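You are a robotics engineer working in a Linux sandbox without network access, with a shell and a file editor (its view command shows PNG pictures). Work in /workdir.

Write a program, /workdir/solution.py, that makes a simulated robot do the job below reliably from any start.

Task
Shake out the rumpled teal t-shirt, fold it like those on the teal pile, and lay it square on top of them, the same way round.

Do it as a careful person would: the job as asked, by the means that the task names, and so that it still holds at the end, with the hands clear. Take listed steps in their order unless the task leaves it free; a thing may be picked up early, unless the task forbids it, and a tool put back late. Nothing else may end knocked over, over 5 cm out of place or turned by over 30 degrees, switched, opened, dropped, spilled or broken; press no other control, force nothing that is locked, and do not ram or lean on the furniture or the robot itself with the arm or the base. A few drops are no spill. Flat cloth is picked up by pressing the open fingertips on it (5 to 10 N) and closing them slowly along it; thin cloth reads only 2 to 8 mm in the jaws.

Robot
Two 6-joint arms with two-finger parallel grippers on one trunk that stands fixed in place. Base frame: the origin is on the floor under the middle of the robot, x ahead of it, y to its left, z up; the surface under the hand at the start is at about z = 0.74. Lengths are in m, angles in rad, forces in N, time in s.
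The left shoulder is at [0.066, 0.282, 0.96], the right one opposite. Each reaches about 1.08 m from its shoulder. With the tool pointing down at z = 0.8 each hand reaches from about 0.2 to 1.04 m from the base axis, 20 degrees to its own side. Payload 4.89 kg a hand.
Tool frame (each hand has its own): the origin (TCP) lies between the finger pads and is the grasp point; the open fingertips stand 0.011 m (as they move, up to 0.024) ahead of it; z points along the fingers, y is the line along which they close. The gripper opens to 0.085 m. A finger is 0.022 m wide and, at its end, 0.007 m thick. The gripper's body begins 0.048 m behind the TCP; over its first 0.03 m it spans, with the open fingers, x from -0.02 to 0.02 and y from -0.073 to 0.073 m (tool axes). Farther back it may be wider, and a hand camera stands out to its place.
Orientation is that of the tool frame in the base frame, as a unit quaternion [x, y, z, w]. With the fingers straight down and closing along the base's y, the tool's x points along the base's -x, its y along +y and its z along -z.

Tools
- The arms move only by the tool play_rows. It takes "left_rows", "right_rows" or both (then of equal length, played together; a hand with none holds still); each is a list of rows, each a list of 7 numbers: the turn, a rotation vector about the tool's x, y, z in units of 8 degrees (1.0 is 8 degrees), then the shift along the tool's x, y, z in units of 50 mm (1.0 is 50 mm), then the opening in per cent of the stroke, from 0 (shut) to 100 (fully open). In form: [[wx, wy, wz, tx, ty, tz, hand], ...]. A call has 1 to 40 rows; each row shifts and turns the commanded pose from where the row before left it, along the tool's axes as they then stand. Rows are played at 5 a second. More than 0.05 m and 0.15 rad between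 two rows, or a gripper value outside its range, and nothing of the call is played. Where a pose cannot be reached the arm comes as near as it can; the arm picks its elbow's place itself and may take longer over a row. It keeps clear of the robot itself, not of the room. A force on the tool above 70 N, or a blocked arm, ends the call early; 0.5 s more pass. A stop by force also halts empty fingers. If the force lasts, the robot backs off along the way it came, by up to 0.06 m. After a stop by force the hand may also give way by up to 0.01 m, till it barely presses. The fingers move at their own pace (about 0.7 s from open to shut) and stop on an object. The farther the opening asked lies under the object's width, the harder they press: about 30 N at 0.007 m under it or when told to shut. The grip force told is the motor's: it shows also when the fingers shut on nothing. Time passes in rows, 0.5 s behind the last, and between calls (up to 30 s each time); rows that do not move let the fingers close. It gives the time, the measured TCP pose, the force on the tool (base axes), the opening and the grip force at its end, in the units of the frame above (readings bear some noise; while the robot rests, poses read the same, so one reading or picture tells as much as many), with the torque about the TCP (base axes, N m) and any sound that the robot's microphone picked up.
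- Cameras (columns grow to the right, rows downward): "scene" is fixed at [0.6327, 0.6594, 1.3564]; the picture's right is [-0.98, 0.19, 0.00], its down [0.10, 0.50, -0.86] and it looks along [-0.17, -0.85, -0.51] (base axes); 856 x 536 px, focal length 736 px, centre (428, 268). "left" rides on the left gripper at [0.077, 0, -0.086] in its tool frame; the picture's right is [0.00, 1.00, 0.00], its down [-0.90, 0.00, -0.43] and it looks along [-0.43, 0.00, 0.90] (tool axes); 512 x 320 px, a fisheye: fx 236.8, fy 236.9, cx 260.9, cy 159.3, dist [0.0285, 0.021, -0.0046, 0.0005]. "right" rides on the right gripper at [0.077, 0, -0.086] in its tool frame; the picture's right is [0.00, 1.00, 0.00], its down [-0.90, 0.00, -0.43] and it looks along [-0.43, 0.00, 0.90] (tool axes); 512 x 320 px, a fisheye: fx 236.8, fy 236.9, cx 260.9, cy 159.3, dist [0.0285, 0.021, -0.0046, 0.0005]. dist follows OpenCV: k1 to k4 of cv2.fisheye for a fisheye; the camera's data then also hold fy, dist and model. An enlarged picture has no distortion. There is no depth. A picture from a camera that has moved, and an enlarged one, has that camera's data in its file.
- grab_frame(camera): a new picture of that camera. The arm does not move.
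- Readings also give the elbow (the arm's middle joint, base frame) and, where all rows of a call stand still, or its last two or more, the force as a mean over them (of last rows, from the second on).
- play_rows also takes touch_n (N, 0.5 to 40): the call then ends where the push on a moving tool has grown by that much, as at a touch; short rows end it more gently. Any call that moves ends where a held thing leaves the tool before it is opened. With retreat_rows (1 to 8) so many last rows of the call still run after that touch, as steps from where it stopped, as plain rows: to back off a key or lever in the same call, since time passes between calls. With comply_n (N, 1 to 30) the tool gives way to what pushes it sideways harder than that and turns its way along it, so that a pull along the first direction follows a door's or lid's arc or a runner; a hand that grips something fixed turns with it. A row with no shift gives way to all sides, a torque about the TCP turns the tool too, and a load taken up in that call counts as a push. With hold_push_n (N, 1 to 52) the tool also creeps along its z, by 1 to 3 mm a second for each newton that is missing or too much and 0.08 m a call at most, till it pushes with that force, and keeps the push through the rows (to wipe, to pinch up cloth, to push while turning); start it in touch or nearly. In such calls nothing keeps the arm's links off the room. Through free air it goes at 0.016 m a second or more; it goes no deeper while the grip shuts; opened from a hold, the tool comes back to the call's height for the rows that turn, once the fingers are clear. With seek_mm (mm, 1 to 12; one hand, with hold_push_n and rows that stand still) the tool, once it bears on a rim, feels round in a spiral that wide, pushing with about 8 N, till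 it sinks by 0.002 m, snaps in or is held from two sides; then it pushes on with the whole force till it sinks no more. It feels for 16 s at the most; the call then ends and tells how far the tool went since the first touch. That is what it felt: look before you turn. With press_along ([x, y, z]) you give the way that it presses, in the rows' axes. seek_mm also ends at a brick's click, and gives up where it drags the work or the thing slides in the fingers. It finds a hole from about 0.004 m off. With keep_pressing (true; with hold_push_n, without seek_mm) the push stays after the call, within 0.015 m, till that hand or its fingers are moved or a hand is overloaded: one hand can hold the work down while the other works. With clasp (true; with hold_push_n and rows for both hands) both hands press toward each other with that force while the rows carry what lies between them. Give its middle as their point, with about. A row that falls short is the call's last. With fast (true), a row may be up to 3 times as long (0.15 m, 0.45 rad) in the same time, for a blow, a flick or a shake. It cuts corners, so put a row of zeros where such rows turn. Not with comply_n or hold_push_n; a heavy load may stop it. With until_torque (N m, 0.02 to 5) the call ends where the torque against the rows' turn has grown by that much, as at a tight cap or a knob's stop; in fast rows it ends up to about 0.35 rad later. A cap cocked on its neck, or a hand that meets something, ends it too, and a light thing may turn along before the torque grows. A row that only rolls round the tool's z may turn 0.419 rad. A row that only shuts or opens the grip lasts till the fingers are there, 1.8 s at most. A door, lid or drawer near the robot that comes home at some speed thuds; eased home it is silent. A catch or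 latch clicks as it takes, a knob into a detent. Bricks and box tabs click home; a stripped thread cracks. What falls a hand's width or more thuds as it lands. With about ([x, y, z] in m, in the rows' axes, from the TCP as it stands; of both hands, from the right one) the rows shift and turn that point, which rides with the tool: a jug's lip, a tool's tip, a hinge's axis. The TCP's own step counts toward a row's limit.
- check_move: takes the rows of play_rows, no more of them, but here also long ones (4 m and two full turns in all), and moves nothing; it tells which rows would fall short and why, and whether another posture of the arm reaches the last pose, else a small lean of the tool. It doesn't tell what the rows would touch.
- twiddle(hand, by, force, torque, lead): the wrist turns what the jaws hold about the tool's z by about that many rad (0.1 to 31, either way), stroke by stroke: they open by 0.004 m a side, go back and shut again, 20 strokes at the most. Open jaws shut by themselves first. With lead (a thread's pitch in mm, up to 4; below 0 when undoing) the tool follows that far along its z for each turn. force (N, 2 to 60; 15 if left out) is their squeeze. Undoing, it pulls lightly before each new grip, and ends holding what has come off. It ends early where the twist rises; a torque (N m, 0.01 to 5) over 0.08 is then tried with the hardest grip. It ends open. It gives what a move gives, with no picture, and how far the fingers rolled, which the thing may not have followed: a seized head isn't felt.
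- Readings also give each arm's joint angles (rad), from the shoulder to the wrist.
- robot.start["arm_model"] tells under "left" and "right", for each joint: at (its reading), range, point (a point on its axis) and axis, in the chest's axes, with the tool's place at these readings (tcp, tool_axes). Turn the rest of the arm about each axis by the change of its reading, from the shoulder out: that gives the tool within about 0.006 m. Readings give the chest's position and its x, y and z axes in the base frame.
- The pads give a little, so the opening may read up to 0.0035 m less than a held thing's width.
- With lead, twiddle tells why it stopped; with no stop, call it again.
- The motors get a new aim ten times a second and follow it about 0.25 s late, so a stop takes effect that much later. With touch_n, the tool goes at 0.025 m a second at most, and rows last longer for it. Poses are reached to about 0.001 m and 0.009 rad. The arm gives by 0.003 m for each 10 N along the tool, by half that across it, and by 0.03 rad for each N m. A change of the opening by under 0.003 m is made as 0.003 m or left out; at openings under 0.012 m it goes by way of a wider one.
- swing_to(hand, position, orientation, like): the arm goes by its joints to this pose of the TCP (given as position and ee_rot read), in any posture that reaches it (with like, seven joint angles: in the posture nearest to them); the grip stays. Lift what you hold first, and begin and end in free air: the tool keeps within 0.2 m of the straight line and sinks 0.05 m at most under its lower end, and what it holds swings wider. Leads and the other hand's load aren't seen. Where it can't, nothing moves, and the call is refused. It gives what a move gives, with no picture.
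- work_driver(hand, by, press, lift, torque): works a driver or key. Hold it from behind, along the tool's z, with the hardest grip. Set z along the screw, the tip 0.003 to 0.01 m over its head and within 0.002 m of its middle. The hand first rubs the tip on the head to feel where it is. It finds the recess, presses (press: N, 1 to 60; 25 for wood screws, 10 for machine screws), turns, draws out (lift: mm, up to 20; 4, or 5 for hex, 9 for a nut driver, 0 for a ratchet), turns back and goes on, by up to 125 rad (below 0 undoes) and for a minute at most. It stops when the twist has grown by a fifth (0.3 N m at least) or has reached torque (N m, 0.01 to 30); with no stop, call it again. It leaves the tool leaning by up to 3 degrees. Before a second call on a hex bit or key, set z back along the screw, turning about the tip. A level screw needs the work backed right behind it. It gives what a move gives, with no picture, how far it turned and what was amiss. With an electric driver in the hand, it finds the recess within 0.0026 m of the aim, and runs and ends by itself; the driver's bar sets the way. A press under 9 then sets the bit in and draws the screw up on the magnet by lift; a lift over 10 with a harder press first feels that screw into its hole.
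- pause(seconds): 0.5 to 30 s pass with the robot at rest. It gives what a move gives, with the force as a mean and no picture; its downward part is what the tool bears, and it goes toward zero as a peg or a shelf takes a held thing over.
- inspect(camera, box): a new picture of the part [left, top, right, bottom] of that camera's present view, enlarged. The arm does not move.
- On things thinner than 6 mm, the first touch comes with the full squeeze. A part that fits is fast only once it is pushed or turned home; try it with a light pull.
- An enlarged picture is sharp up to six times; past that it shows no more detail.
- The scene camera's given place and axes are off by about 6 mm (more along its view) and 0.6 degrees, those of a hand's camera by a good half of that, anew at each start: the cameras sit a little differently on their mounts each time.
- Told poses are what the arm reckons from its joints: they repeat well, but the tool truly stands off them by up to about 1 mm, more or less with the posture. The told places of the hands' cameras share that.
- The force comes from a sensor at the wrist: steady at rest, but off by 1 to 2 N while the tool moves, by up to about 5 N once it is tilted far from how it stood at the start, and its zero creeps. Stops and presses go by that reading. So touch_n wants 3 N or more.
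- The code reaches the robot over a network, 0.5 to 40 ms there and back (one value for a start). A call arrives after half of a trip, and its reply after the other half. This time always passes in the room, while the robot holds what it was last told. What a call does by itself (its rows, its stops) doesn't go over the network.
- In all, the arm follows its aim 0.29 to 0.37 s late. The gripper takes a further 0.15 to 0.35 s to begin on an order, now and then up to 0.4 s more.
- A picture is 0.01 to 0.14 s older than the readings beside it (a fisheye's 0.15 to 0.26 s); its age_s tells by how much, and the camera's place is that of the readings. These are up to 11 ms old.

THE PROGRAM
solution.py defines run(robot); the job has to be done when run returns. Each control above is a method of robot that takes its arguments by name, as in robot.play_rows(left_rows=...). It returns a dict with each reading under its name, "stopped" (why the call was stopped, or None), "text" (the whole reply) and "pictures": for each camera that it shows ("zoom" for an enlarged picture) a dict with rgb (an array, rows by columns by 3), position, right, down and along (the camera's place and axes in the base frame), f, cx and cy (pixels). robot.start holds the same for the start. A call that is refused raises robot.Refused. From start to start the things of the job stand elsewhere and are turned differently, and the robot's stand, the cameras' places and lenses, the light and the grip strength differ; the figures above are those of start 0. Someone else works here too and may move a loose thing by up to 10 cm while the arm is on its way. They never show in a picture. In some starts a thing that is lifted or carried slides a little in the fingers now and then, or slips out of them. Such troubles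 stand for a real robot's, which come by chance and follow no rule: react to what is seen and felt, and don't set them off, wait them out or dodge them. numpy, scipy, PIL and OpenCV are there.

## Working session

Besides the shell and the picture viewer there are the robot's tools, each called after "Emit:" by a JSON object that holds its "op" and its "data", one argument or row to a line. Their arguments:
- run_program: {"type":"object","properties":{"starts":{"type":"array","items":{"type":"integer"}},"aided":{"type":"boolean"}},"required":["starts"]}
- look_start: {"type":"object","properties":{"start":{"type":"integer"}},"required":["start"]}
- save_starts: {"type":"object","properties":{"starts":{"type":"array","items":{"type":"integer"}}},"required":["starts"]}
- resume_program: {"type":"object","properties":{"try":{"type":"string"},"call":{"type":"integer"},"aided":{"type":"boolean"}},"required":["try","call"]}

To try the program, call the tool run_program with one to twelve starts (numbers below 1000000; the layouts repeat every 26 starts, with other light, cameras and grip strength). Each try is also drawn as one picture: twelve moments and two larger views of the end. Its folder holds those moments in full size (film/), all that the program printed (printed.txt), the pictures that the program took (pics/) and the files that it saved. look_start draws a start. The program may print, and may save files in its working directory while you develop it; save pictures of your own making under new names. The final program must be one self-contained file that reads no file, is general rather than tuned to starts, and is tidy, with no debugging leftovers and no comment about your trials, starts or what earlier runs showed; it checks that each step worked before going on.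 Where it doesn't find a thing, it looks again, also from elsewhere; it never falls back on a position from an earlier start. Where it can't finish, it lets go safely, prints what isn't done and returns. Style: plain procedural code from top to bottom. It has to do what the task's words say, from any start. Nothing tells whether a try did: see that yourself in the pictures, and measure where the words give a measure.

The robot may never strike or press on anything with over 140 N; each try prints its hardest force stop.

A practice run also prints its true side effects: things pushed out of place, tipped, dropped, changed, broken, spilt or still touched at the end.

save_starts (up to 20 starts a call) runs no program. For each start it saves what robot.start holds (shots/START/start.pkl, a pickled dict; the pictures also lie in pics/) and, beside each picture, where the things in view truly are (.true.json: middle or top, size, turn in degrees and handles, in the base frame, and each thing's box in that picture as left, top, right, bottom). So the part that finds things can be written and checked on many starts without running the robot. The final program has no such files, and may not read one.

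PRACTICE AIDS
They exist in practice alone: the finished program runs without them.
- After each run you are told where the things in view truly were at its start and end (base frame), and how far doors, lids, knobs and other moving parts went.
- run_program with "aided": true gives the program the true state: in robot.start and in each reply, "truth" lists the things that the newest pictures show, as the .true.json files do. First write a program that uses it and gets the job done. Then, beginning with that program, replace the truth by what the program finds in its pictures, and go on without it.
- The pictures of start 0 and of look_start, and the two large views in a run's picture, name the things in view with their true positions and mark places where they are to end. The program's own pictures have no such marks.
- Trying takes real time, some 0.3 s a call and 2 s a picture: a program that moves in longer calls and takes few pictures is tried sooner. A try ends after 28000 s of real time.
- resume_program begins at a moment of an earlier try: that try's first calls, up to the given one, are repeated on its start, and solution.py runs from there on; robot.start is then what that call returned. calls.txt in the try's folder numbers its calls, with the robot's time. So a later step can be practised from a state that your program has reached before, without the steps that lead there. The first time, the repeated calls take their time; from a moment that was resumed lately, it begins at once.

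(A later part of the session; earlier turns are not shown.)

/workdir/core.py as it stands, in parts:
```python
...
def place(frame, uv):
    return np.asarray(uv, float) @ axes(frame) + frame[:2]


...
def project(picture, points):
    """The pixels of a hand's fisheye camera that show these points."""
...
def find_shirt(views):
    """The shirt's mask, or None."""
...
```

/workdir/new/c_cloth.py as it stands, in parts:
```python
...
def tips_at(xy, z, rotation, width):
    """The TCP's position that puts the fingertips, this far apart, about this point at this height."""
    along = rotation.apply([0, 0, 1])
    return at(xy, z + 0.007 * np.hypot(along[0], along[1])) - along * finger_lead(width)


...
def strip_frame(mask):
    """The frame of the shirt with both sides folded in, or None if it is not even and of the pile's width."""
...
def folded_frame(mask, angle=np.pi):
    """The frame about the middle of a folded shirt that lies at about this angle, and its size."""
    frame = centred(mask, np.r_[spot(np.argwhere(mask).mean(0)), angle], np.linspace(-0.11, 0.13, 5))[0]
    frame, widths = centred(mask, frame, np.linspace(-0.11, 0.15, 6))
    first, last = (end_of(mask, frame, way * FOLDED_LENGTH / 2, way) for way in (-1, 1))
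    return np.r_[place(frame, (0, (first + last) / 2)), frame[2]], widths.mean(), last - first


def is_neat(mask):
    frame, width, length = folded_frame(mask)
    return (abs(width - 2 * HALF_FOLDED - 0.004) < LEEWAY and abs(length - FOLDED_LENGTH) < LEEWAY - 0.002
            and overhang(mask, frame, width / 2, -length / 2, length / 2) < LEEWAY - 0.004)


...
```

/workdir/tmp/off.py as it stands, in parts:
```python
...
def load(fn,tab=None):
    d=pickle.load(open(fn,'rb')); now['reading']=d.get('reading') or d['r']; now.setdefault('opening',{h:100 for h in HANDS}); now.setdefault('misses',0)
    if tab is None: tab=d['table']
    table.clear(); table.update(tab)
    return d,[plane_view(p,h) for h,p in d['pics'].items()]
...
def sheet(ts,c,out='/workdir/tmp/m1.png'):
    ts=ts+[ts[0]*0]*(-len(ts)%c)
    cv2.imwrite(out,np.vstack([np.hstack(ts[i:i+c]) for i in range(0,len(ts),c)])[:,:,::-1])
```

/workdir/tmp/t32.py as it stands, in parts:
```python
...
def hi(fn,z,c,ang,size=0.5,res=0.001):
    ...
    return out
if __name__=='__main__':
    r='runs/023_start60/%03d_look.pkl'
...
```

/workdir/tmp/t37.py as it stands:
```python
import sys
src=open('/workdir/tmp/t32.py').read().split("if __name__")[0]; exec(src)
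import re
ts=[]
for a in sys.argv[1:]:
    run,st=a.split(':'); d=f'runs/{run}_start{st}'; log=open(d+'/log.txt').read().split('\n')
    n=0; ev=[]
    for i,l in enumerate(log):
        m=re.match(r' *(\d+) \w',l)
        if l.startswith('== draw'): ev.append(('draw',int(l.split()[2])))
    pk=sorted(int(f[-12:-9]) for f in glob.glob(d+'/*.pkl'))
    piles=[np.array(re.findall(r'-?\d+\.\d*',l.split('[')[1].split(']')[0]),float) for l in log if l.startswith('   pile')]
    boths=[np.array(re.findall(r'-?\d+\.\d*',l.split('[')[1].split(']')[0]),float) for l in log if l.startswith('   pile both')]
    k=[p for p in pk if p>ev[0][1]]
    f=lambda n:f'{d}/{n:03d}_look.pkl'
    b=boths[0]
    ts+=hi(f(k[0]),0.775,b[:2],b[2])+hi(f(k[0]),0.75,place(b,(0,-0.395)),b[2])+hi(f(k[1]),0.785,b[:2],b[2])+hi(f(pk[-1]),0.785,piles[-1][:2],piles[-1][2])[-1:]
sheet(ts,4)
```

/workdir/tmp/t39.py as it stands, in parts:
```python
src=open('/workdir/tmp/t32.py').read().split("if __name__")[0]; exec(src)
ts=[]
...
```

```bash
cd /workdir; cat > tmp/t40.py <<'E'
import re,sys,glob,numpy as np
for run in sys.argv[1:]:
  for d in sorted(glob.glob(f'runs/{run}_start*')):
    L=open(d+'/log.txt').read(); L=re.sub(r'\n +(?=[-\d]*\.\d+[,\] ])',' ',L)
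    for m in re.finditer(r'== fold_near_side (\d+)(.*?)(?=\n== (?:spread|push|turn|fold_near)|\Z)',L,re.S):
        b=m.group(2)
        c=re.search(r'centred \(array\(\[(.*?)\]\), array\(\[(.*?)\]\)',b,re.S)
        w=np.array(re.findall(r'-?\d+\.\d*',c.group(2)),float) if c else None
        nk=re.search(r'neck_u (\S+)',b)
        ff=re.search(r'folded_frame \(array\(\[(.*?)\]\), np.float64\((.*?)\), np.float64\((.*?)\)',b)
        e=re.search(r'end_of (\S+)',b)
        pre=L[:m.start()]; far=re.findall(r'sides_at \(array\(\[.*?\]\), array\(\[(.*?)\]',pre,re.S)[-1]
        far=np.array(re.findall(r'-?\d+\.\d*',far),float)
        print(d[5:],m.group(1),'far',np.int32(far*1000)[[0,3,6]],'W',None if w is None else np.int32(w*1000),'nk',nk and round(float(nk.group(1))*1000),re.findall(r'verdict (\w+ \w+)',b)[:1],ff and (round(float(ff.group(2))*1000),round(float(ff.group(3))*1000)), 'hem',e and e.group(1)[:5])
E
python3 tmp/t40.py 024 025 026; python3 tmp/t37.py 026:145 026:146 026:148
```

```text
024_start100 110 far [132 128 132] W [285 280 277 280 277 275 272] nk 8 ['strip_frame True'] (288, 372) hem 0.678
024_start81 81 far [134 128 137] W [270 265 265 262 267 267 262] nk 4 ['strip_frame True'] (270, 342) hem 0.449
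024_start87 81 far [140 137 148] W [275 272 272 272 275 277 280] nk -2 ['strip_frame True'] (295, 342) hem 0.546
024_start91 180 far [134 113 143] W [290 275 267 275 277 282 277] nk 9 ['strip_frame True'] None hem None
024_start95 111 far [129 125 127] W [257 262 265 270 275 272 262] nk 5 ['strip_frame True'] (279, 334) hem 0.559
025_start105 89 far [143 137 139] W [265 267 267 270 267 260 267] nk -6 ['strip_frame True'] (271, 337) hem 0.546
025_start106 89 far [141 131 136] W [270 275 272 275 275 270 270] nk -3 ['strip_frame True'] (287, 350) hem 0.671
025_start108 144 far [124 129 142] W [265 270 267 275 275 282 280] nk 4 ['strip_frame True'] (290, 330) hem 0.640
025_start111 110 far [135 132 139] W [285 282 280 282 280 272 270] nk 5 ['strip_frame True'] (290, 344) hem 0.674
025_start114 187 far [134 131 138] W [280 275 270 275 275 275 280] nk 5 ['strip_frame True'] (289, 340) hem 0.540
025_start116 139 far [140 126 128] W [265 270 275 277 280 277 280] nk -4 ['strip_frame True'] (289, 339) hem 0.550
026_start144 89 far [139 128 124] W [262 272 277 285 295 300 302] nk None ['strip_frame False'] None hem None
026_start144 168 far [134 126 132] W [267 267 270 272 277 285 290] nk -2 ['strip_frame True'] (297, 337) hem 0.596
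026_start144 388 far [135 143 148] W [272 270 275 282 290 292 285] nk 1 ['strip_frame True'] (305, 331) hem 0.595
026_start145 81 far [132 135 152] W [277 270 275 275 285 287 285] nk 5 ['strip_frame True'] (296, 346) hem 0.603
026_start145 172 far [144 122 139] W [272 272 272 270 272 275 272] nk 1 ['strip_frame True'] (291, 345) hem 0.625
026_start146 88 far [133 133 135] W [277 272 270 272 275 275 270] nk 2 ['strip_frame True'] (282, 328) hem 0.672
026_start146 179 far [134 126 143] W [272 275 267 270 272 275 270] nk 4 ['strip_frame True'] (290, 337) hem 0.667
026_start147 214 far [127 108 107] W [270 277 277 280 307 295 270] nk None ['strip_frame False'] None hem None
026_start148 89 far [137 128 125] W [267 270 272 275 282 277 277] nk -3 ['strip_frame True'] (282, 340) hem 0.665
026_start149 111 far [139 133 135] W [270 275 270 275 275 275 272] nk -1 ['strip_frame True'] (283, 357) hem 0.588
026_start150 117 far [140 139 143] W [270 270 270 275 287 287 287] nk -5 ['strip_frame True'] (289, 350) hem 0.636
026_start151 89 far [139 138 137] W [277 282 280 287 290 287 282] nk -2 ['strip_frame True'] (293, 357) hem 0.636
026_start152 137 far [133 131 126] W [270 270 270 272 275 272 265] nk -1 ['strip_frame True'] (278, 350) hem 0.681
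026_start153 88 far [136 138 142] W [285 280 280 290 295 295 292] nk 3 ['strip_frame True'] (299, 319) hem 0.642
026_start153 252 far [140 135 139] W [282 280 277 282 282 277 270] nk 2 ['strip_frame True'] (288, 336) hem 0.639
026_start154 109 far [118 111 102] W [260 267 270 282 300 300 282] nk None ['strip_frame False'] None hem None
026_start154 218 far [142 130 138] W [267 267 267 265 277 275 280] nk -5 ['strip_frame True'] (279, 360) hem 0.651
026_start155 165 far [152 133 136] W [262 262 257 255 262 262 257] nk -18 ['strip_frame True'] (270, 332) hem 0.533
```

```bash
cd /workdir; cat > tmp/t41.py <<'E'
# final stacks from the last hand picture of a run
src=open('/workdir/tmp/t32.py').read().split("if __name__")[0]; exec(src)
import sys,json,re
from PIL import Image
ts=[]
for d in sorted(glob.glob(f'runs/{sys.argv[1]}_start*')):
    if sys.argv[2:] and d.split('start')[1] not in sys.argv[2:]: continue
    f=sorted(glob.glob(d+'/pics/*_right.json'))[-1]
    p=json.load(open(f)); p['rgb']=np.array(Image.open(f[:-5]+'.png').convert('RGB'))
    cam=np.array(p['position'])
    X,Y=np.meshgrid(np.arange(0.15,1.1,0.004),np.arange(cam[1]-0.3,cam[1]+0.3,0.004),indexing='ij')
    a,b=project(p,np.dstack([X,Y,np.full_like(X,0.79)])); im=cv2.remap(p['rgb'],a,b,cv2.INTER_LINEAR).astype(float)
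    r,g,bl=np.moveaxis(im,-1,0); m=np.uint8((g-r>0.11*(g+r))&(bl<1.12*g)); m=cv2.morphologyEx(m,cv2.MORPH_CLOSE,np.ones((9,9),np.uint8)); m=cv2.morphologyEx(m,cv2.MORPH_OPEN,np.ones((9,9),np.uint8))
    cs=cv2.findContours(m,cv2.RETR_EXTERNAL,cv2.CHAIN_APPROX_NONE)[0]
    if not cs: continue
    (j,i),_,an=cv2.minAreaRect(max(cs,key=cv2.contourArea)); c=(0.15+i*0.004,cam[1]-0.3+j*0.004); an=(an+45)%90-45
    U,V=np.meshgrid(np.arange(-0.19,0.19,0.001),np.arange(-0.23,0.23,0.001))
    xy=place(np.r_[c,np.radians(90-an)],np.dstack([-U,V])); a,b=project(p,np.dstack([xy,np.full_like(U,0.79)]))
    im=cv2.remap(p['rgb'],a,b,cv2.INTER_CUBIC); im=np.uint8(255*np.clip(im/np.percentile(im,95)*0.95,0,1)**0.7)
    cv2.rectangle(im,(190-138-15,230-174-15),(190+138+15,230+174+15),(255,0,0),1)
    cv2.putText(im,d[5:],(12,450),0,0.5,(255,0,0),1); ts.append(im)
sheet(ts,4)
E
cp tmp/m1.png tmp/m2.png; python3 tmp/t41.py 026 145 146 148 149 150 151 152 153 154 155
```

```text
(no output)
```

View /workdir/tmp/m1.png

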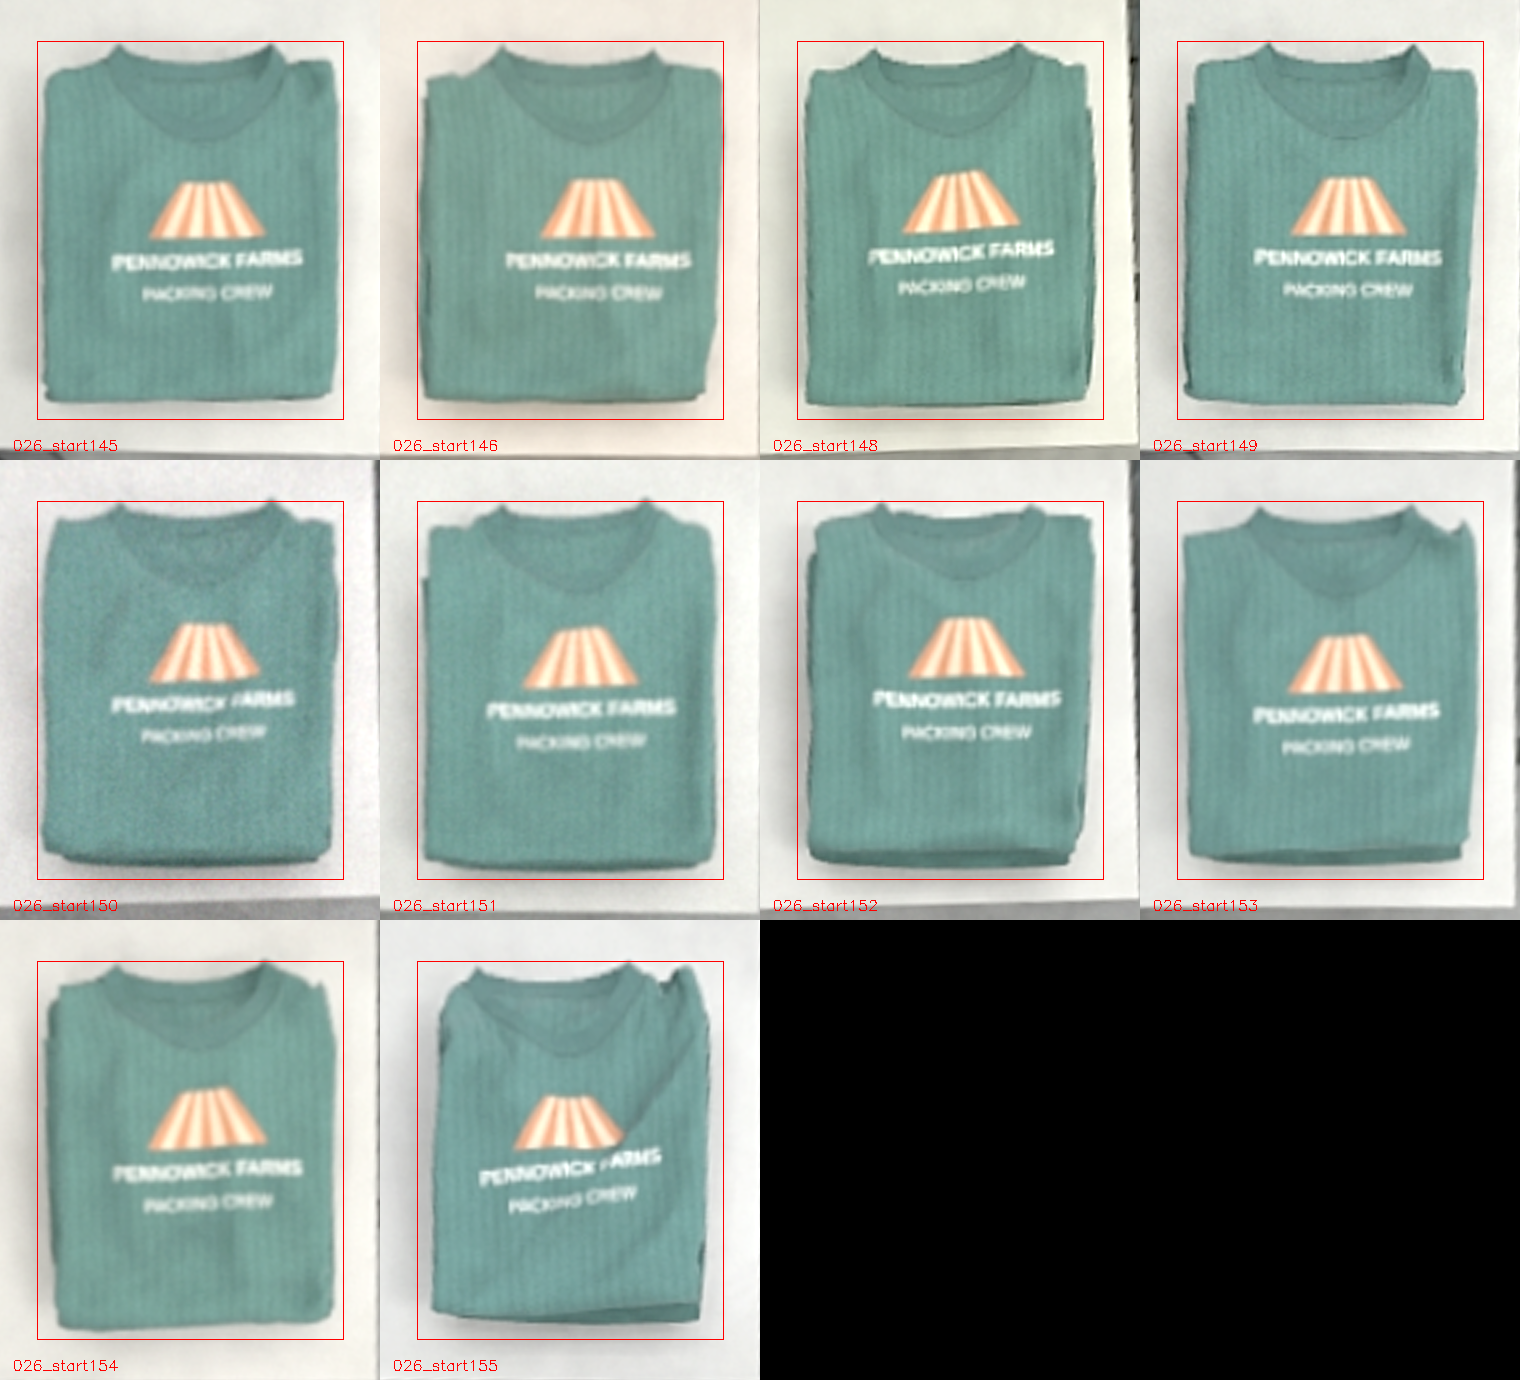

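```bash
cd /workdir; FIT=o python3 tmp/sh.py 0.55 6 026:155:all 026:147:all 2>&1 | tail -3; cat tmp/sh.py | head -40
```

```text
"""sh.py SCALE COLS run:start:n:n...  (n omitted: all two-camera looks after the survey, without repeats)"""
exec(open('/workdir/tmp/off.py').read())
scale=float(sys.argv[1]); c=int(sys.argv[2]); ts=[]; FIT=os.environ.get('FIT','')
for a in sys.argv[3:]:
    run,st,*ns=a.split(':'); fs=sorted(glob.glob(f'runs/{run}_start{st}/*_look.pkl'))
    if ns and ns[0]!='all': fs=[f for f in fs if int(f[-12:-9]) in map(int,ns)]
    else: fs=fs[2:]
    last=None
    for fn in fs:
        d=pickle.load(open(fn,'rb'))
        if not ns and len(d['pics'])<2: continue
        k=np.array(d['T']['own_corners']) if d['T'] else None
        if not ns and last is not None and k is not None and np.abs(k-last).max()<0.005: continue
        last=k
        d,vs=load(fn); im=tile(d,vs)
        if FIT:
            m=find_shirt(vs)
            if m is not None:
                dots(im,outline(m)[::2],(0,0,255),0)
                if FIT!='m':
                    P={'o':pattern(OPEN_SIDE,OPEN_SIDE),'h':pattern(OPEN_SIDE,FOLDED_SIDE),'s':pattern(FOLDED_SIDE,FOLDED_SIDE),'f':folded_pattern()}[FIT]
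                    f,q,hit=fit(m,P)
                    for w,g in zip(place(f,q),np.nan_to_num(hit)): dots(im,[w],(255,int(255*g),0))
        ts.append(crop(im,scale,f'{st}:{fn[-12:-9]}',float(os.environ.get('DY',0))))
sheet(ts,c)
```

View /workdir/tmp/m1.png

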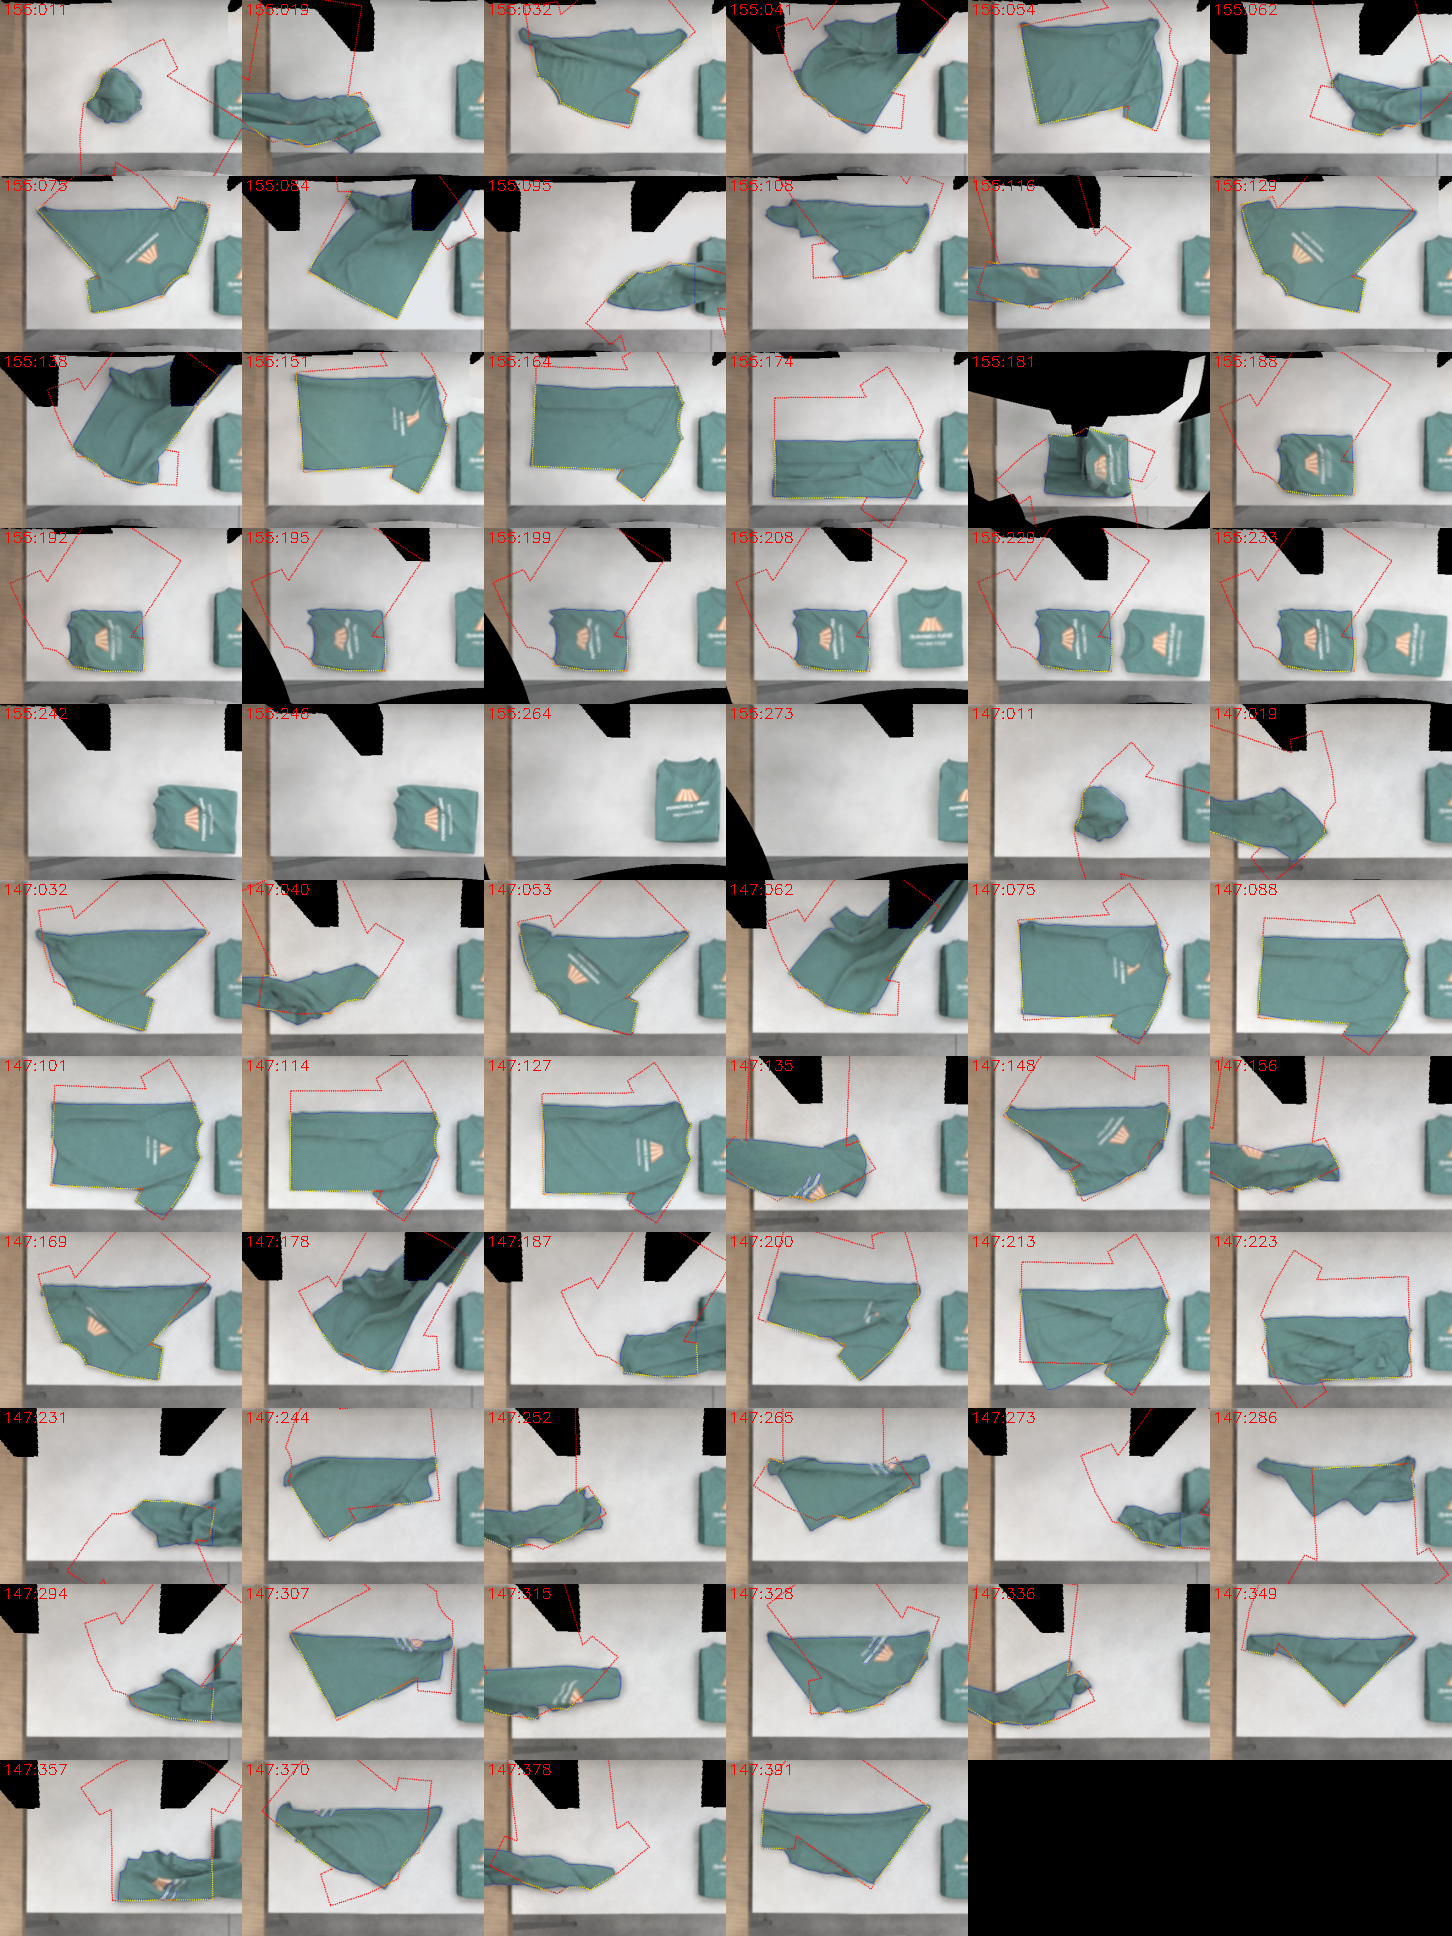

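```bash
cd /workdir; grep -E "^   pinch|^==|pinch<.*\[10\]" runs/026_start147/log.txt | sed -n '/spread_by_corners 182/,$p' | sed -E 's/F\[[^]]*\]//g' | cut -c1-170; python3 tmp/sh.py 1.1 3 026:147:169:200:223:244:265:286:307:328:349:370:391:148
```

```text
== spread_by_corners 182 ['right']
   pinch {'left': ([0.662, -0.04], -84)}
189 pinch<spread_by_corners[10] t=356.8 R4818 | l [0.667, -0.07, 0.77]  w0.004 | r [0.701, -0.54, 1.028]  w0.0032
== turn_over 201 [0.14100000000000001]
   pinch {'left': ([0.933, 0.347], -16), 'right': ([0.766, -0.196], -16)}
203 pinch<turn_over[10] t=379.0 R5007 | l [0.949, 0.344, 0.766]  w0.0029 | r [0.782, -0.2, 0.767]  w0.004
== fold_near_side 214 []
   pinch {'right': ([0.573, -0.204], -1), 'left': ([0.572, 0.245], -1)}
216 pinch<fold_near_side[10] t=402.8 R5177 | l [0.595, 0.245, 0.766]  w0.0035 | r [0.597, -0.205, 0.767]  w0.0045
   pinch {'right': ([0.59, -0.288], 27)}
226 pinch<next_step[10] t=418.5 R5304 | l [0.599, 0.249, 1.32]  w0.0851 | r [0.624, -0.271, 0.767]  w0.0072
== spread_by_corners 226 ['right']
   pinch {'left': ([0.772, -0.025], -94)}
233 pinch<spread_by_corners[10] t=434.5 R5471 | l [0.771, -0.054, 0.766]  w0.0032 | r [0.701, -0.539, 1.029]  w0.0048
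   pinch {'left': ([0.698, 0.23], -57)}
247 pinch<next_step[10] t=461.1 R5692 | l [0.717, 0.2, 0.766]  w0.004 | r [0.601, -0.191, 1.319]  w0.0851
== spread_by_corners 247 ['left']
   pinch {'right': ([0.71, 0.042], 64)}
254 pinch<spread_by_corners[10] t=481.1 R5836 | l [0.7, 0.539, 1.026]  w0.0035 | r [0.725, 0.07, 0.77]  w0.0045
   pinch {'right': ([0.858, -0.21], 24)}
268 pinch<next_step[10] t=505.0 R6032 | l [0.598, 0.248, 1.319]  w0.0851 | r [0.892, -0.194, 0.77]  w0.0072
== spread_by_corners 268 ['right']
   pinch {'left': ([0.742, -0.108], -87)}
275 pinch<spread_by_corners[10] t=520.7 R6169 | l [0.746, -0.138, 0.767]  w0.0045 | r [0.704, -0.542, 1.029]  w0.004
   pinch {'right': ([0.83, -0.34], 44)}
289 pinch<next_step[10] t=551.8 R6409 | l [0.6, 0.252, 1.318]  w0.0848 | r [0.856, -0.316, 0.769]  w0.0064
== spread_by_corners 289 ['right']
   pinch {'left': ([0.735, -0.01], -115)}
296 pinch<spread_by_corners[10] t=567.3 R6562 | l [0.724, -0.036, 0.768]  w0.0045 | r [0.7, -0.543, 1.03]  w0.0048
   pinch {'left': ([0.645, 0.15], -24)}
310 pinch<next_step[10] t=592.9 R6764 | l [0.679, 0.136, 0.766]  w0.0048 | r [0.6, -0.188, 1.32]  w0.0848
== spread_by_corners 310 ['left']
   pinch {'right': ([0.775, -0.042], 82)}
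317 pinch<spread_by_corners[10] t=607.8 R6875 | l [0.7, 0.54, 1.029]  w0.0048 | r [0.78, -0.012, 0.768]  w0.004
   pinch {'left': ([0.665, 0.01], 0)}
331 pinch<next_step[10] t=634.2 R7024 | l [0.703, 0.009, 0.766]  w0.0048 | r [0.6, -0.189, 1.319]  w0.0851
== spread_by_corners 331 ['left']
   pinch {'right': ([0.775, 0.022], 76)}
338 pinch<spread_by_corners[10] t=649.9 R7130 | l [0.699, 0.541, 1.029]  w0.0048 | r [0.783, 0.051, 0.768]  w0.004
   pinch {'right': ([0.702, -0.03], 2)}
352 pinch<next_step[10] t=680.2 R7326 | l [0.599, 0.251, 1.32]  w0.0851 | r [0.739, -0.028, 0.767]  w0.004
== spread_by_corners 352 ['right']
   pinch {'left': ([0.648, 0.04], -92)}
359 pinch<spread_by_corners[10] t=694.3 R7439 | l [0.648, 0.01, 0.768]  w0.0035 | r [0.699, -0.542, 1.031]  w0.004
   pinch {'left': ([0.785, 0.208], -33)}
373 pinch<next_step[10] t=719.2 R7632 | l [0.816, 0.187, 0.766]  w0.004 | r [0.598, -0.189, 1.318]  w0.0851
== spread_by_corners 373 ['left']
   pinch {'right': ([0.728, -0.012], 87)}
380 pinch<spread_by_corners[10] t=733.0 R7779 | l [0.699, 0.542, 1.029]  w0.004 | r [0.73, 0.018, 0.768]  w0.0035
   pinch {'left': ([0.92, 0.405], -90)}
394 pinch<next_step[10] t=760.5 R7967 | l [0.921, 0.37, 0.768]  w0.0048 | r [0.602, -0.19, 1.32]  w0.0848
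== spread_by_corners 394 ['left']
```

View /workdir/tmp/m1.png

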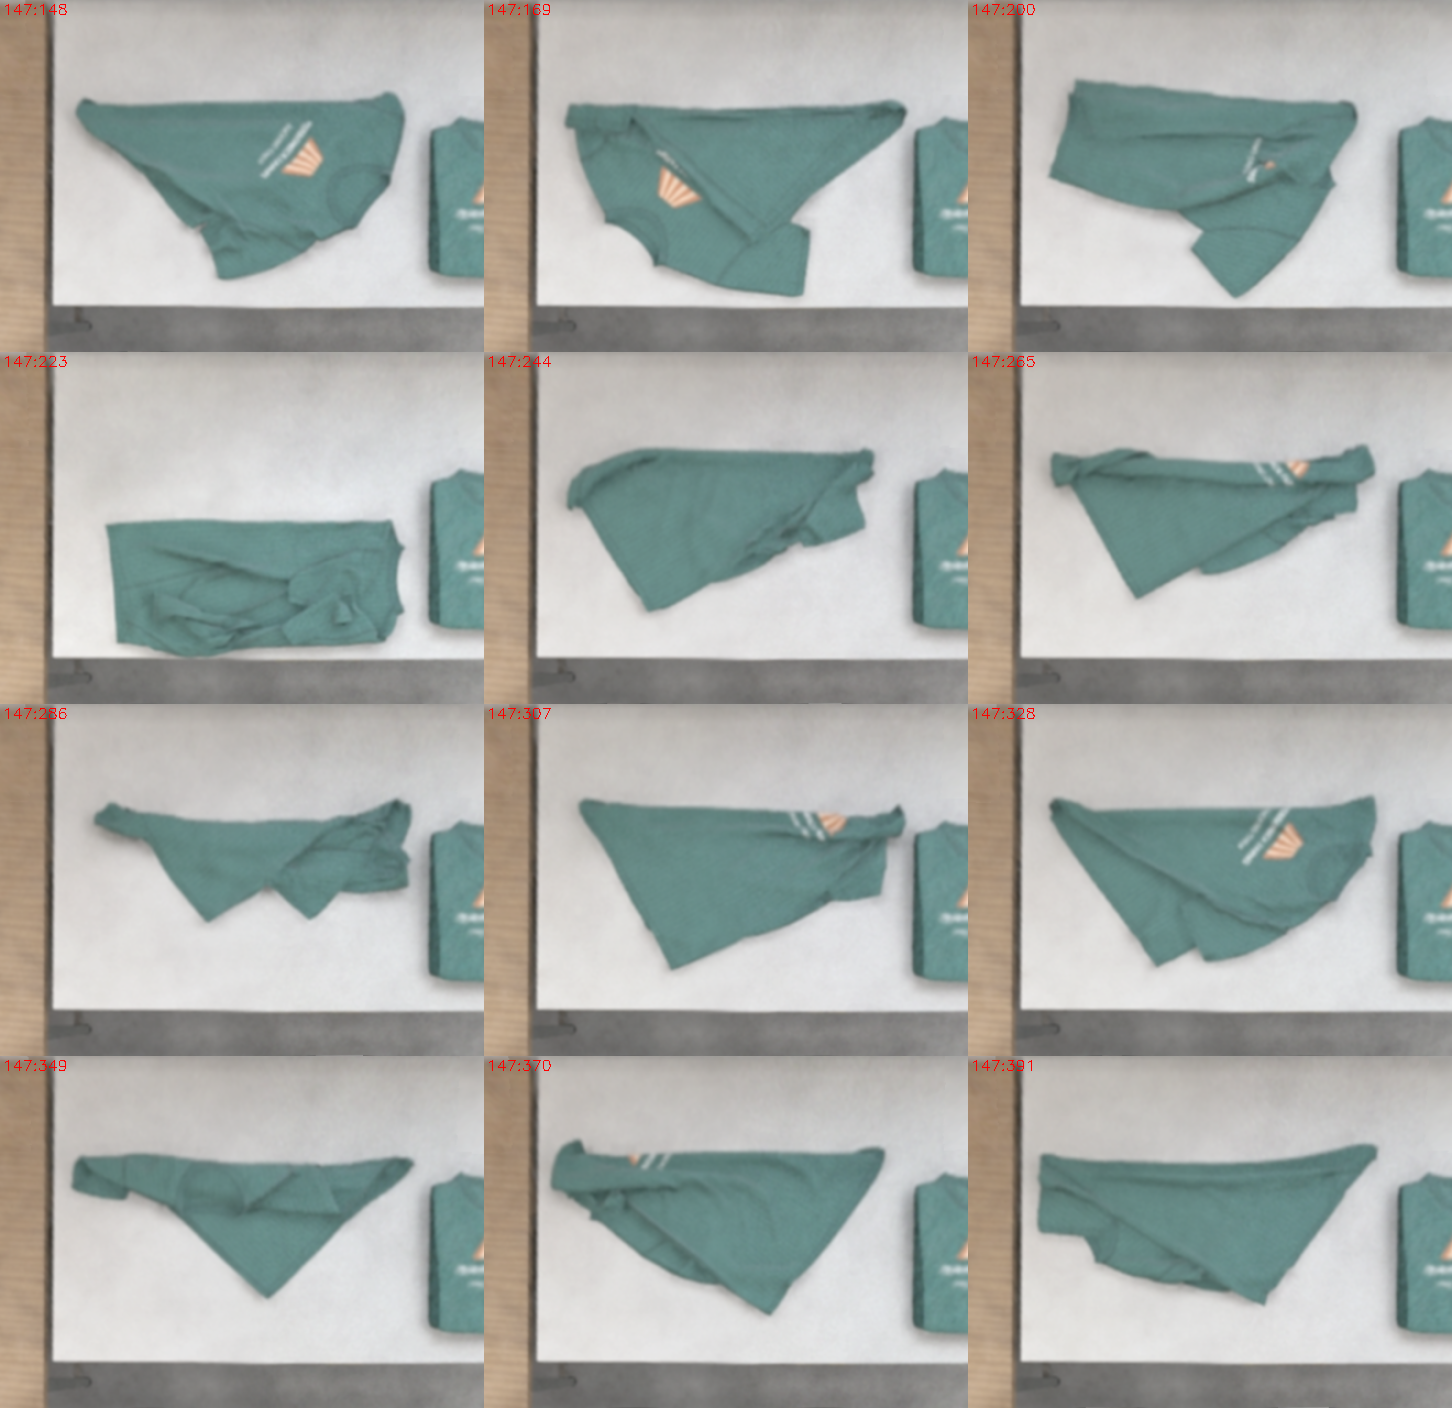

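```bash
cd /workdir; cat tmp/off.py | head -40; cat > tmp/t42.py <<'E'
src=open('/workdir/tmp/t32.py').read().split("if __name__")[0]; exec(src)
import re,sys
ts=[]
for run in ('024','025','026'):
  for d in sorted(glob.glob(f'runs/{run}_start*')):
    L=open(d+'/log.txt').read()
    pk=sorted(int(f[-12:-9]) for f in glob.glob(d+'/*.pkl'))
    for m in re.finditer(r'-> folded\n *(\d+) ',L):
        k=[p for p in pk if p>int(m.group(1))]
        if not k: continue
        fn=f'{d}/{k[0]:03d}_look.pkl'; dd,vs=load(fn); mask=find_shirt(vs)
        try: fr,w,l=folded_frame(mask)
        except Exception as e: print(fn,e); continue
        im=hi(fn,0.755,fr[:2],fr[2])[0][40:460]
        cv2.putText(im,f"{d.split('start')[1]}:{k[0]} {w:.3f} {l:.3f} {is_neat(mask)}",(12,410),0,0.6,(255,0,0),2)
        ts.append(cv2.resize(im,None,fx=0.66,fy=0.66,interpolation=cv2.INTER_AREA))
sheet(ts,7)
E
python3 tmp/t42.py
```

```text
"""offline helpers: load a look pickle (old or new format) into core's state"""
import pickle,sys,glob,os,time
exec(open('/workdir/core.py').read())
def load(fn,tab=None):
    d=pickle.load(open(fn,'rb')); now['reading']=d.get('reading') or d['r']; now.setdefault('opening',{h:100 for h in HANDS}); now.setdefault('misses',0)
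    if tab is None: tab=d['table']
    table.clear(); table.update(tab)
    return d,[plane_view(p,h) for h,p in d['pics'].items()]
def old_survey(rundir):
    fn=sorted(glob.glob(rundir+'/*_look.pkl'))[0]
    d=pickle.load(open(fn,'rb')); now['reading']=d.get('reading') or d['r']
    class R:
        def grab_frame(s,camera): return {'pictures':d['pics']}
    now['robot']=R(); g=globals(); mv=g['move']; g['move']=lambda *a,**k:None
    try: survey()
    finally: g['move']=mv
    return dict(table),d
def tile(d,views,scale=0.8,name='',dy=0.0,marks=True):
    acc=0;n=0
    for v in views:
        c=np.exp(-((MAP_Y-v['picture']['position'][1])/0.2)**2*0.5)+1e-6; wt=v['seen']*c**3; acc=acc+v['rgb']*wt[...,None]; n=n+wt
    im=np.uint8(np.clip(255*(0.85*acc/(n[...,None]+1e-30))**0.75,0,255)).copy()
    if d.get('T') and marks:
        for k,q in enumerate(d['T']['own_corners']+[d['T']['neck']]):
            cv2.circle(im,tuple(int(a) for a in cell(q)[::-1]),4,[(255,0,0),(255,120,0),(0,0,255),(0,160,255),(255,0,255)][k],-1 if q[2]<0.78 else 1)
    return im
def crop(im,scale,name='',dy=0.0,w=440):
    i0,j0=cell((table['near']-0.1,table['mid']-0.55+dy)); im=im[max(i0,0):i0+320,max(j0,0):j0+w][::-1,::-1]
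    o=np.zeros((320,w,3),np.uint8); o[-im.shape[0]:,-im.shape[1]:]=im
    o=cv2.resize(o,None,fx=scale,fy=scale,interpolation=cv2.INTER_AREA); cv2.putText(o,name,(2,14),0,0.5,(255,0,0),1)
    return o
def dots(im,pts,col,r=1):
    for p in pts: cv2.circle(im,tuple(int(a) for a in cell(p)[::-1]),r,col,-1)
def sheet(ts,c,out='/workdir/tmp/m1.png'):
    ts=ts+[ts[0]*0]*(-len(ts)%c)
    cv2.imwrite(out,np.vstack([np.hstack(ts[i:i+c]) for i in range(0,len(ts),c)])[:,:,::-1])
```

View /workdir/tmp/m1.png

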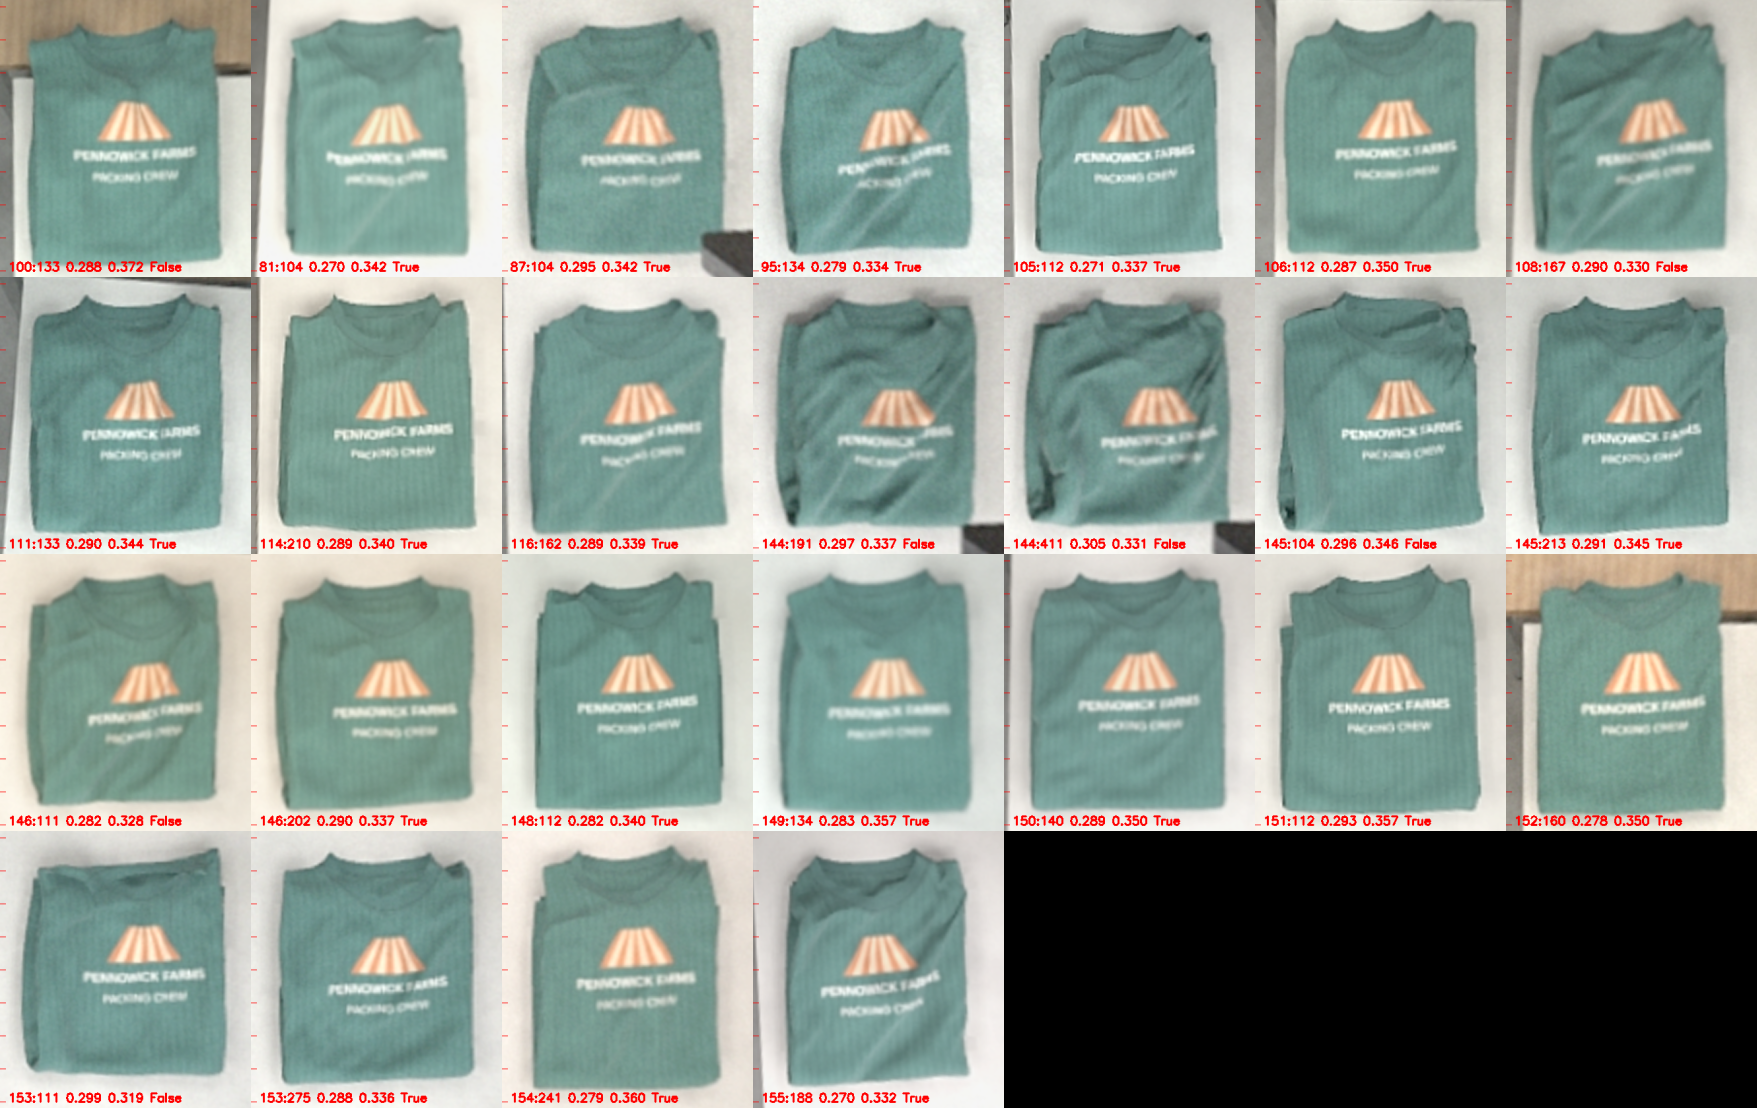

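```bash
cd /workdir; cat > tmp/t43.py <<'E'
src=open('/workdir/tmp/t32.py').read().split("if __name__")[0]; exec(src)
import re,sys
ts=[]
def top(fn,z,c,h,res=0.002):
    d=pickle.load(open(fn,'rb')); p=d['pics'][h]
    U,V=np.meshgrid(np.arange(-0.21,0.21,res),np.arange(0.40,-0.40,-res))
    a,b=project(p,np.dstack([U+c[0],V+c[1],np.full_like(U,z)]))
    im=cv2.remap(p['rgb'],a,b,cv2.INTER_CUBIC); im=np.uint8(255*np.clip(im/np.percentile(im,95)*0.95,0,1)**0.7)
    for u in (-0.137,0,0.137): im[::4,int((u+0.21)/res)]=(255,0,0)
    cv2.putText(im,fn.split('start')[1][:7]+h[0],(2,14),0,0.5,(255,0,0),1)
    return im
for a in sys.argv[1:]:
    run,st,n=a.split(':'); d=f'runs/{run}_start{st}'; n=int(n)
    pk=sorted(int(f[-12:-9]) for f in glob.glob(d+'/*.pkl'))
    i=max(j for j,p in enumerate(pk) if p<=n); f=lambda k:f'{d}/{pk[k]:03d}_look.pkl'
    dd,vs=load(f(i)); fr=strip_frame(find_shirt(vs)); c=place(fr,(0,0.33))
    ts+=[top(f(i),0.745,c,'right'),top(f(i+1),0.745,c,'left'),top(f(i+1),0.745,c,'right'),top(f(i+2),0.755,c,'left')]
sheet(ts,8)
E
python3 tmp/t43.py 026:144:178 026:144:398 026:146:98 025:108:154 026:155:175 026:145:91 026:149:121 025:114:197; ls new; grep -n "" runs/026_start144/calls.txt | sed -n '172,184p' | cut -c1-120
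```

```text
a_base.py
b_see.py
c_cloth.py
d_pile.py
dev.py
r35.py
x_close.py
172:172 315.5 s grab_frame
173:173 318.0 s play_rows
174:174 320.3 s play_rows
175:175 321.3 s pause
176:176 321.3 s grab_frame
177:177 321.4 s grab_frame
178:178 321.6 s grab_frame
179:179 324.4 s play_rows
180:180 327.9 s play_rows
181:181 332.3 s play_rows
182:182 333.3 s pause
183:183 333.4 s grab_frame
184:184 333.4 s grab_frame
```

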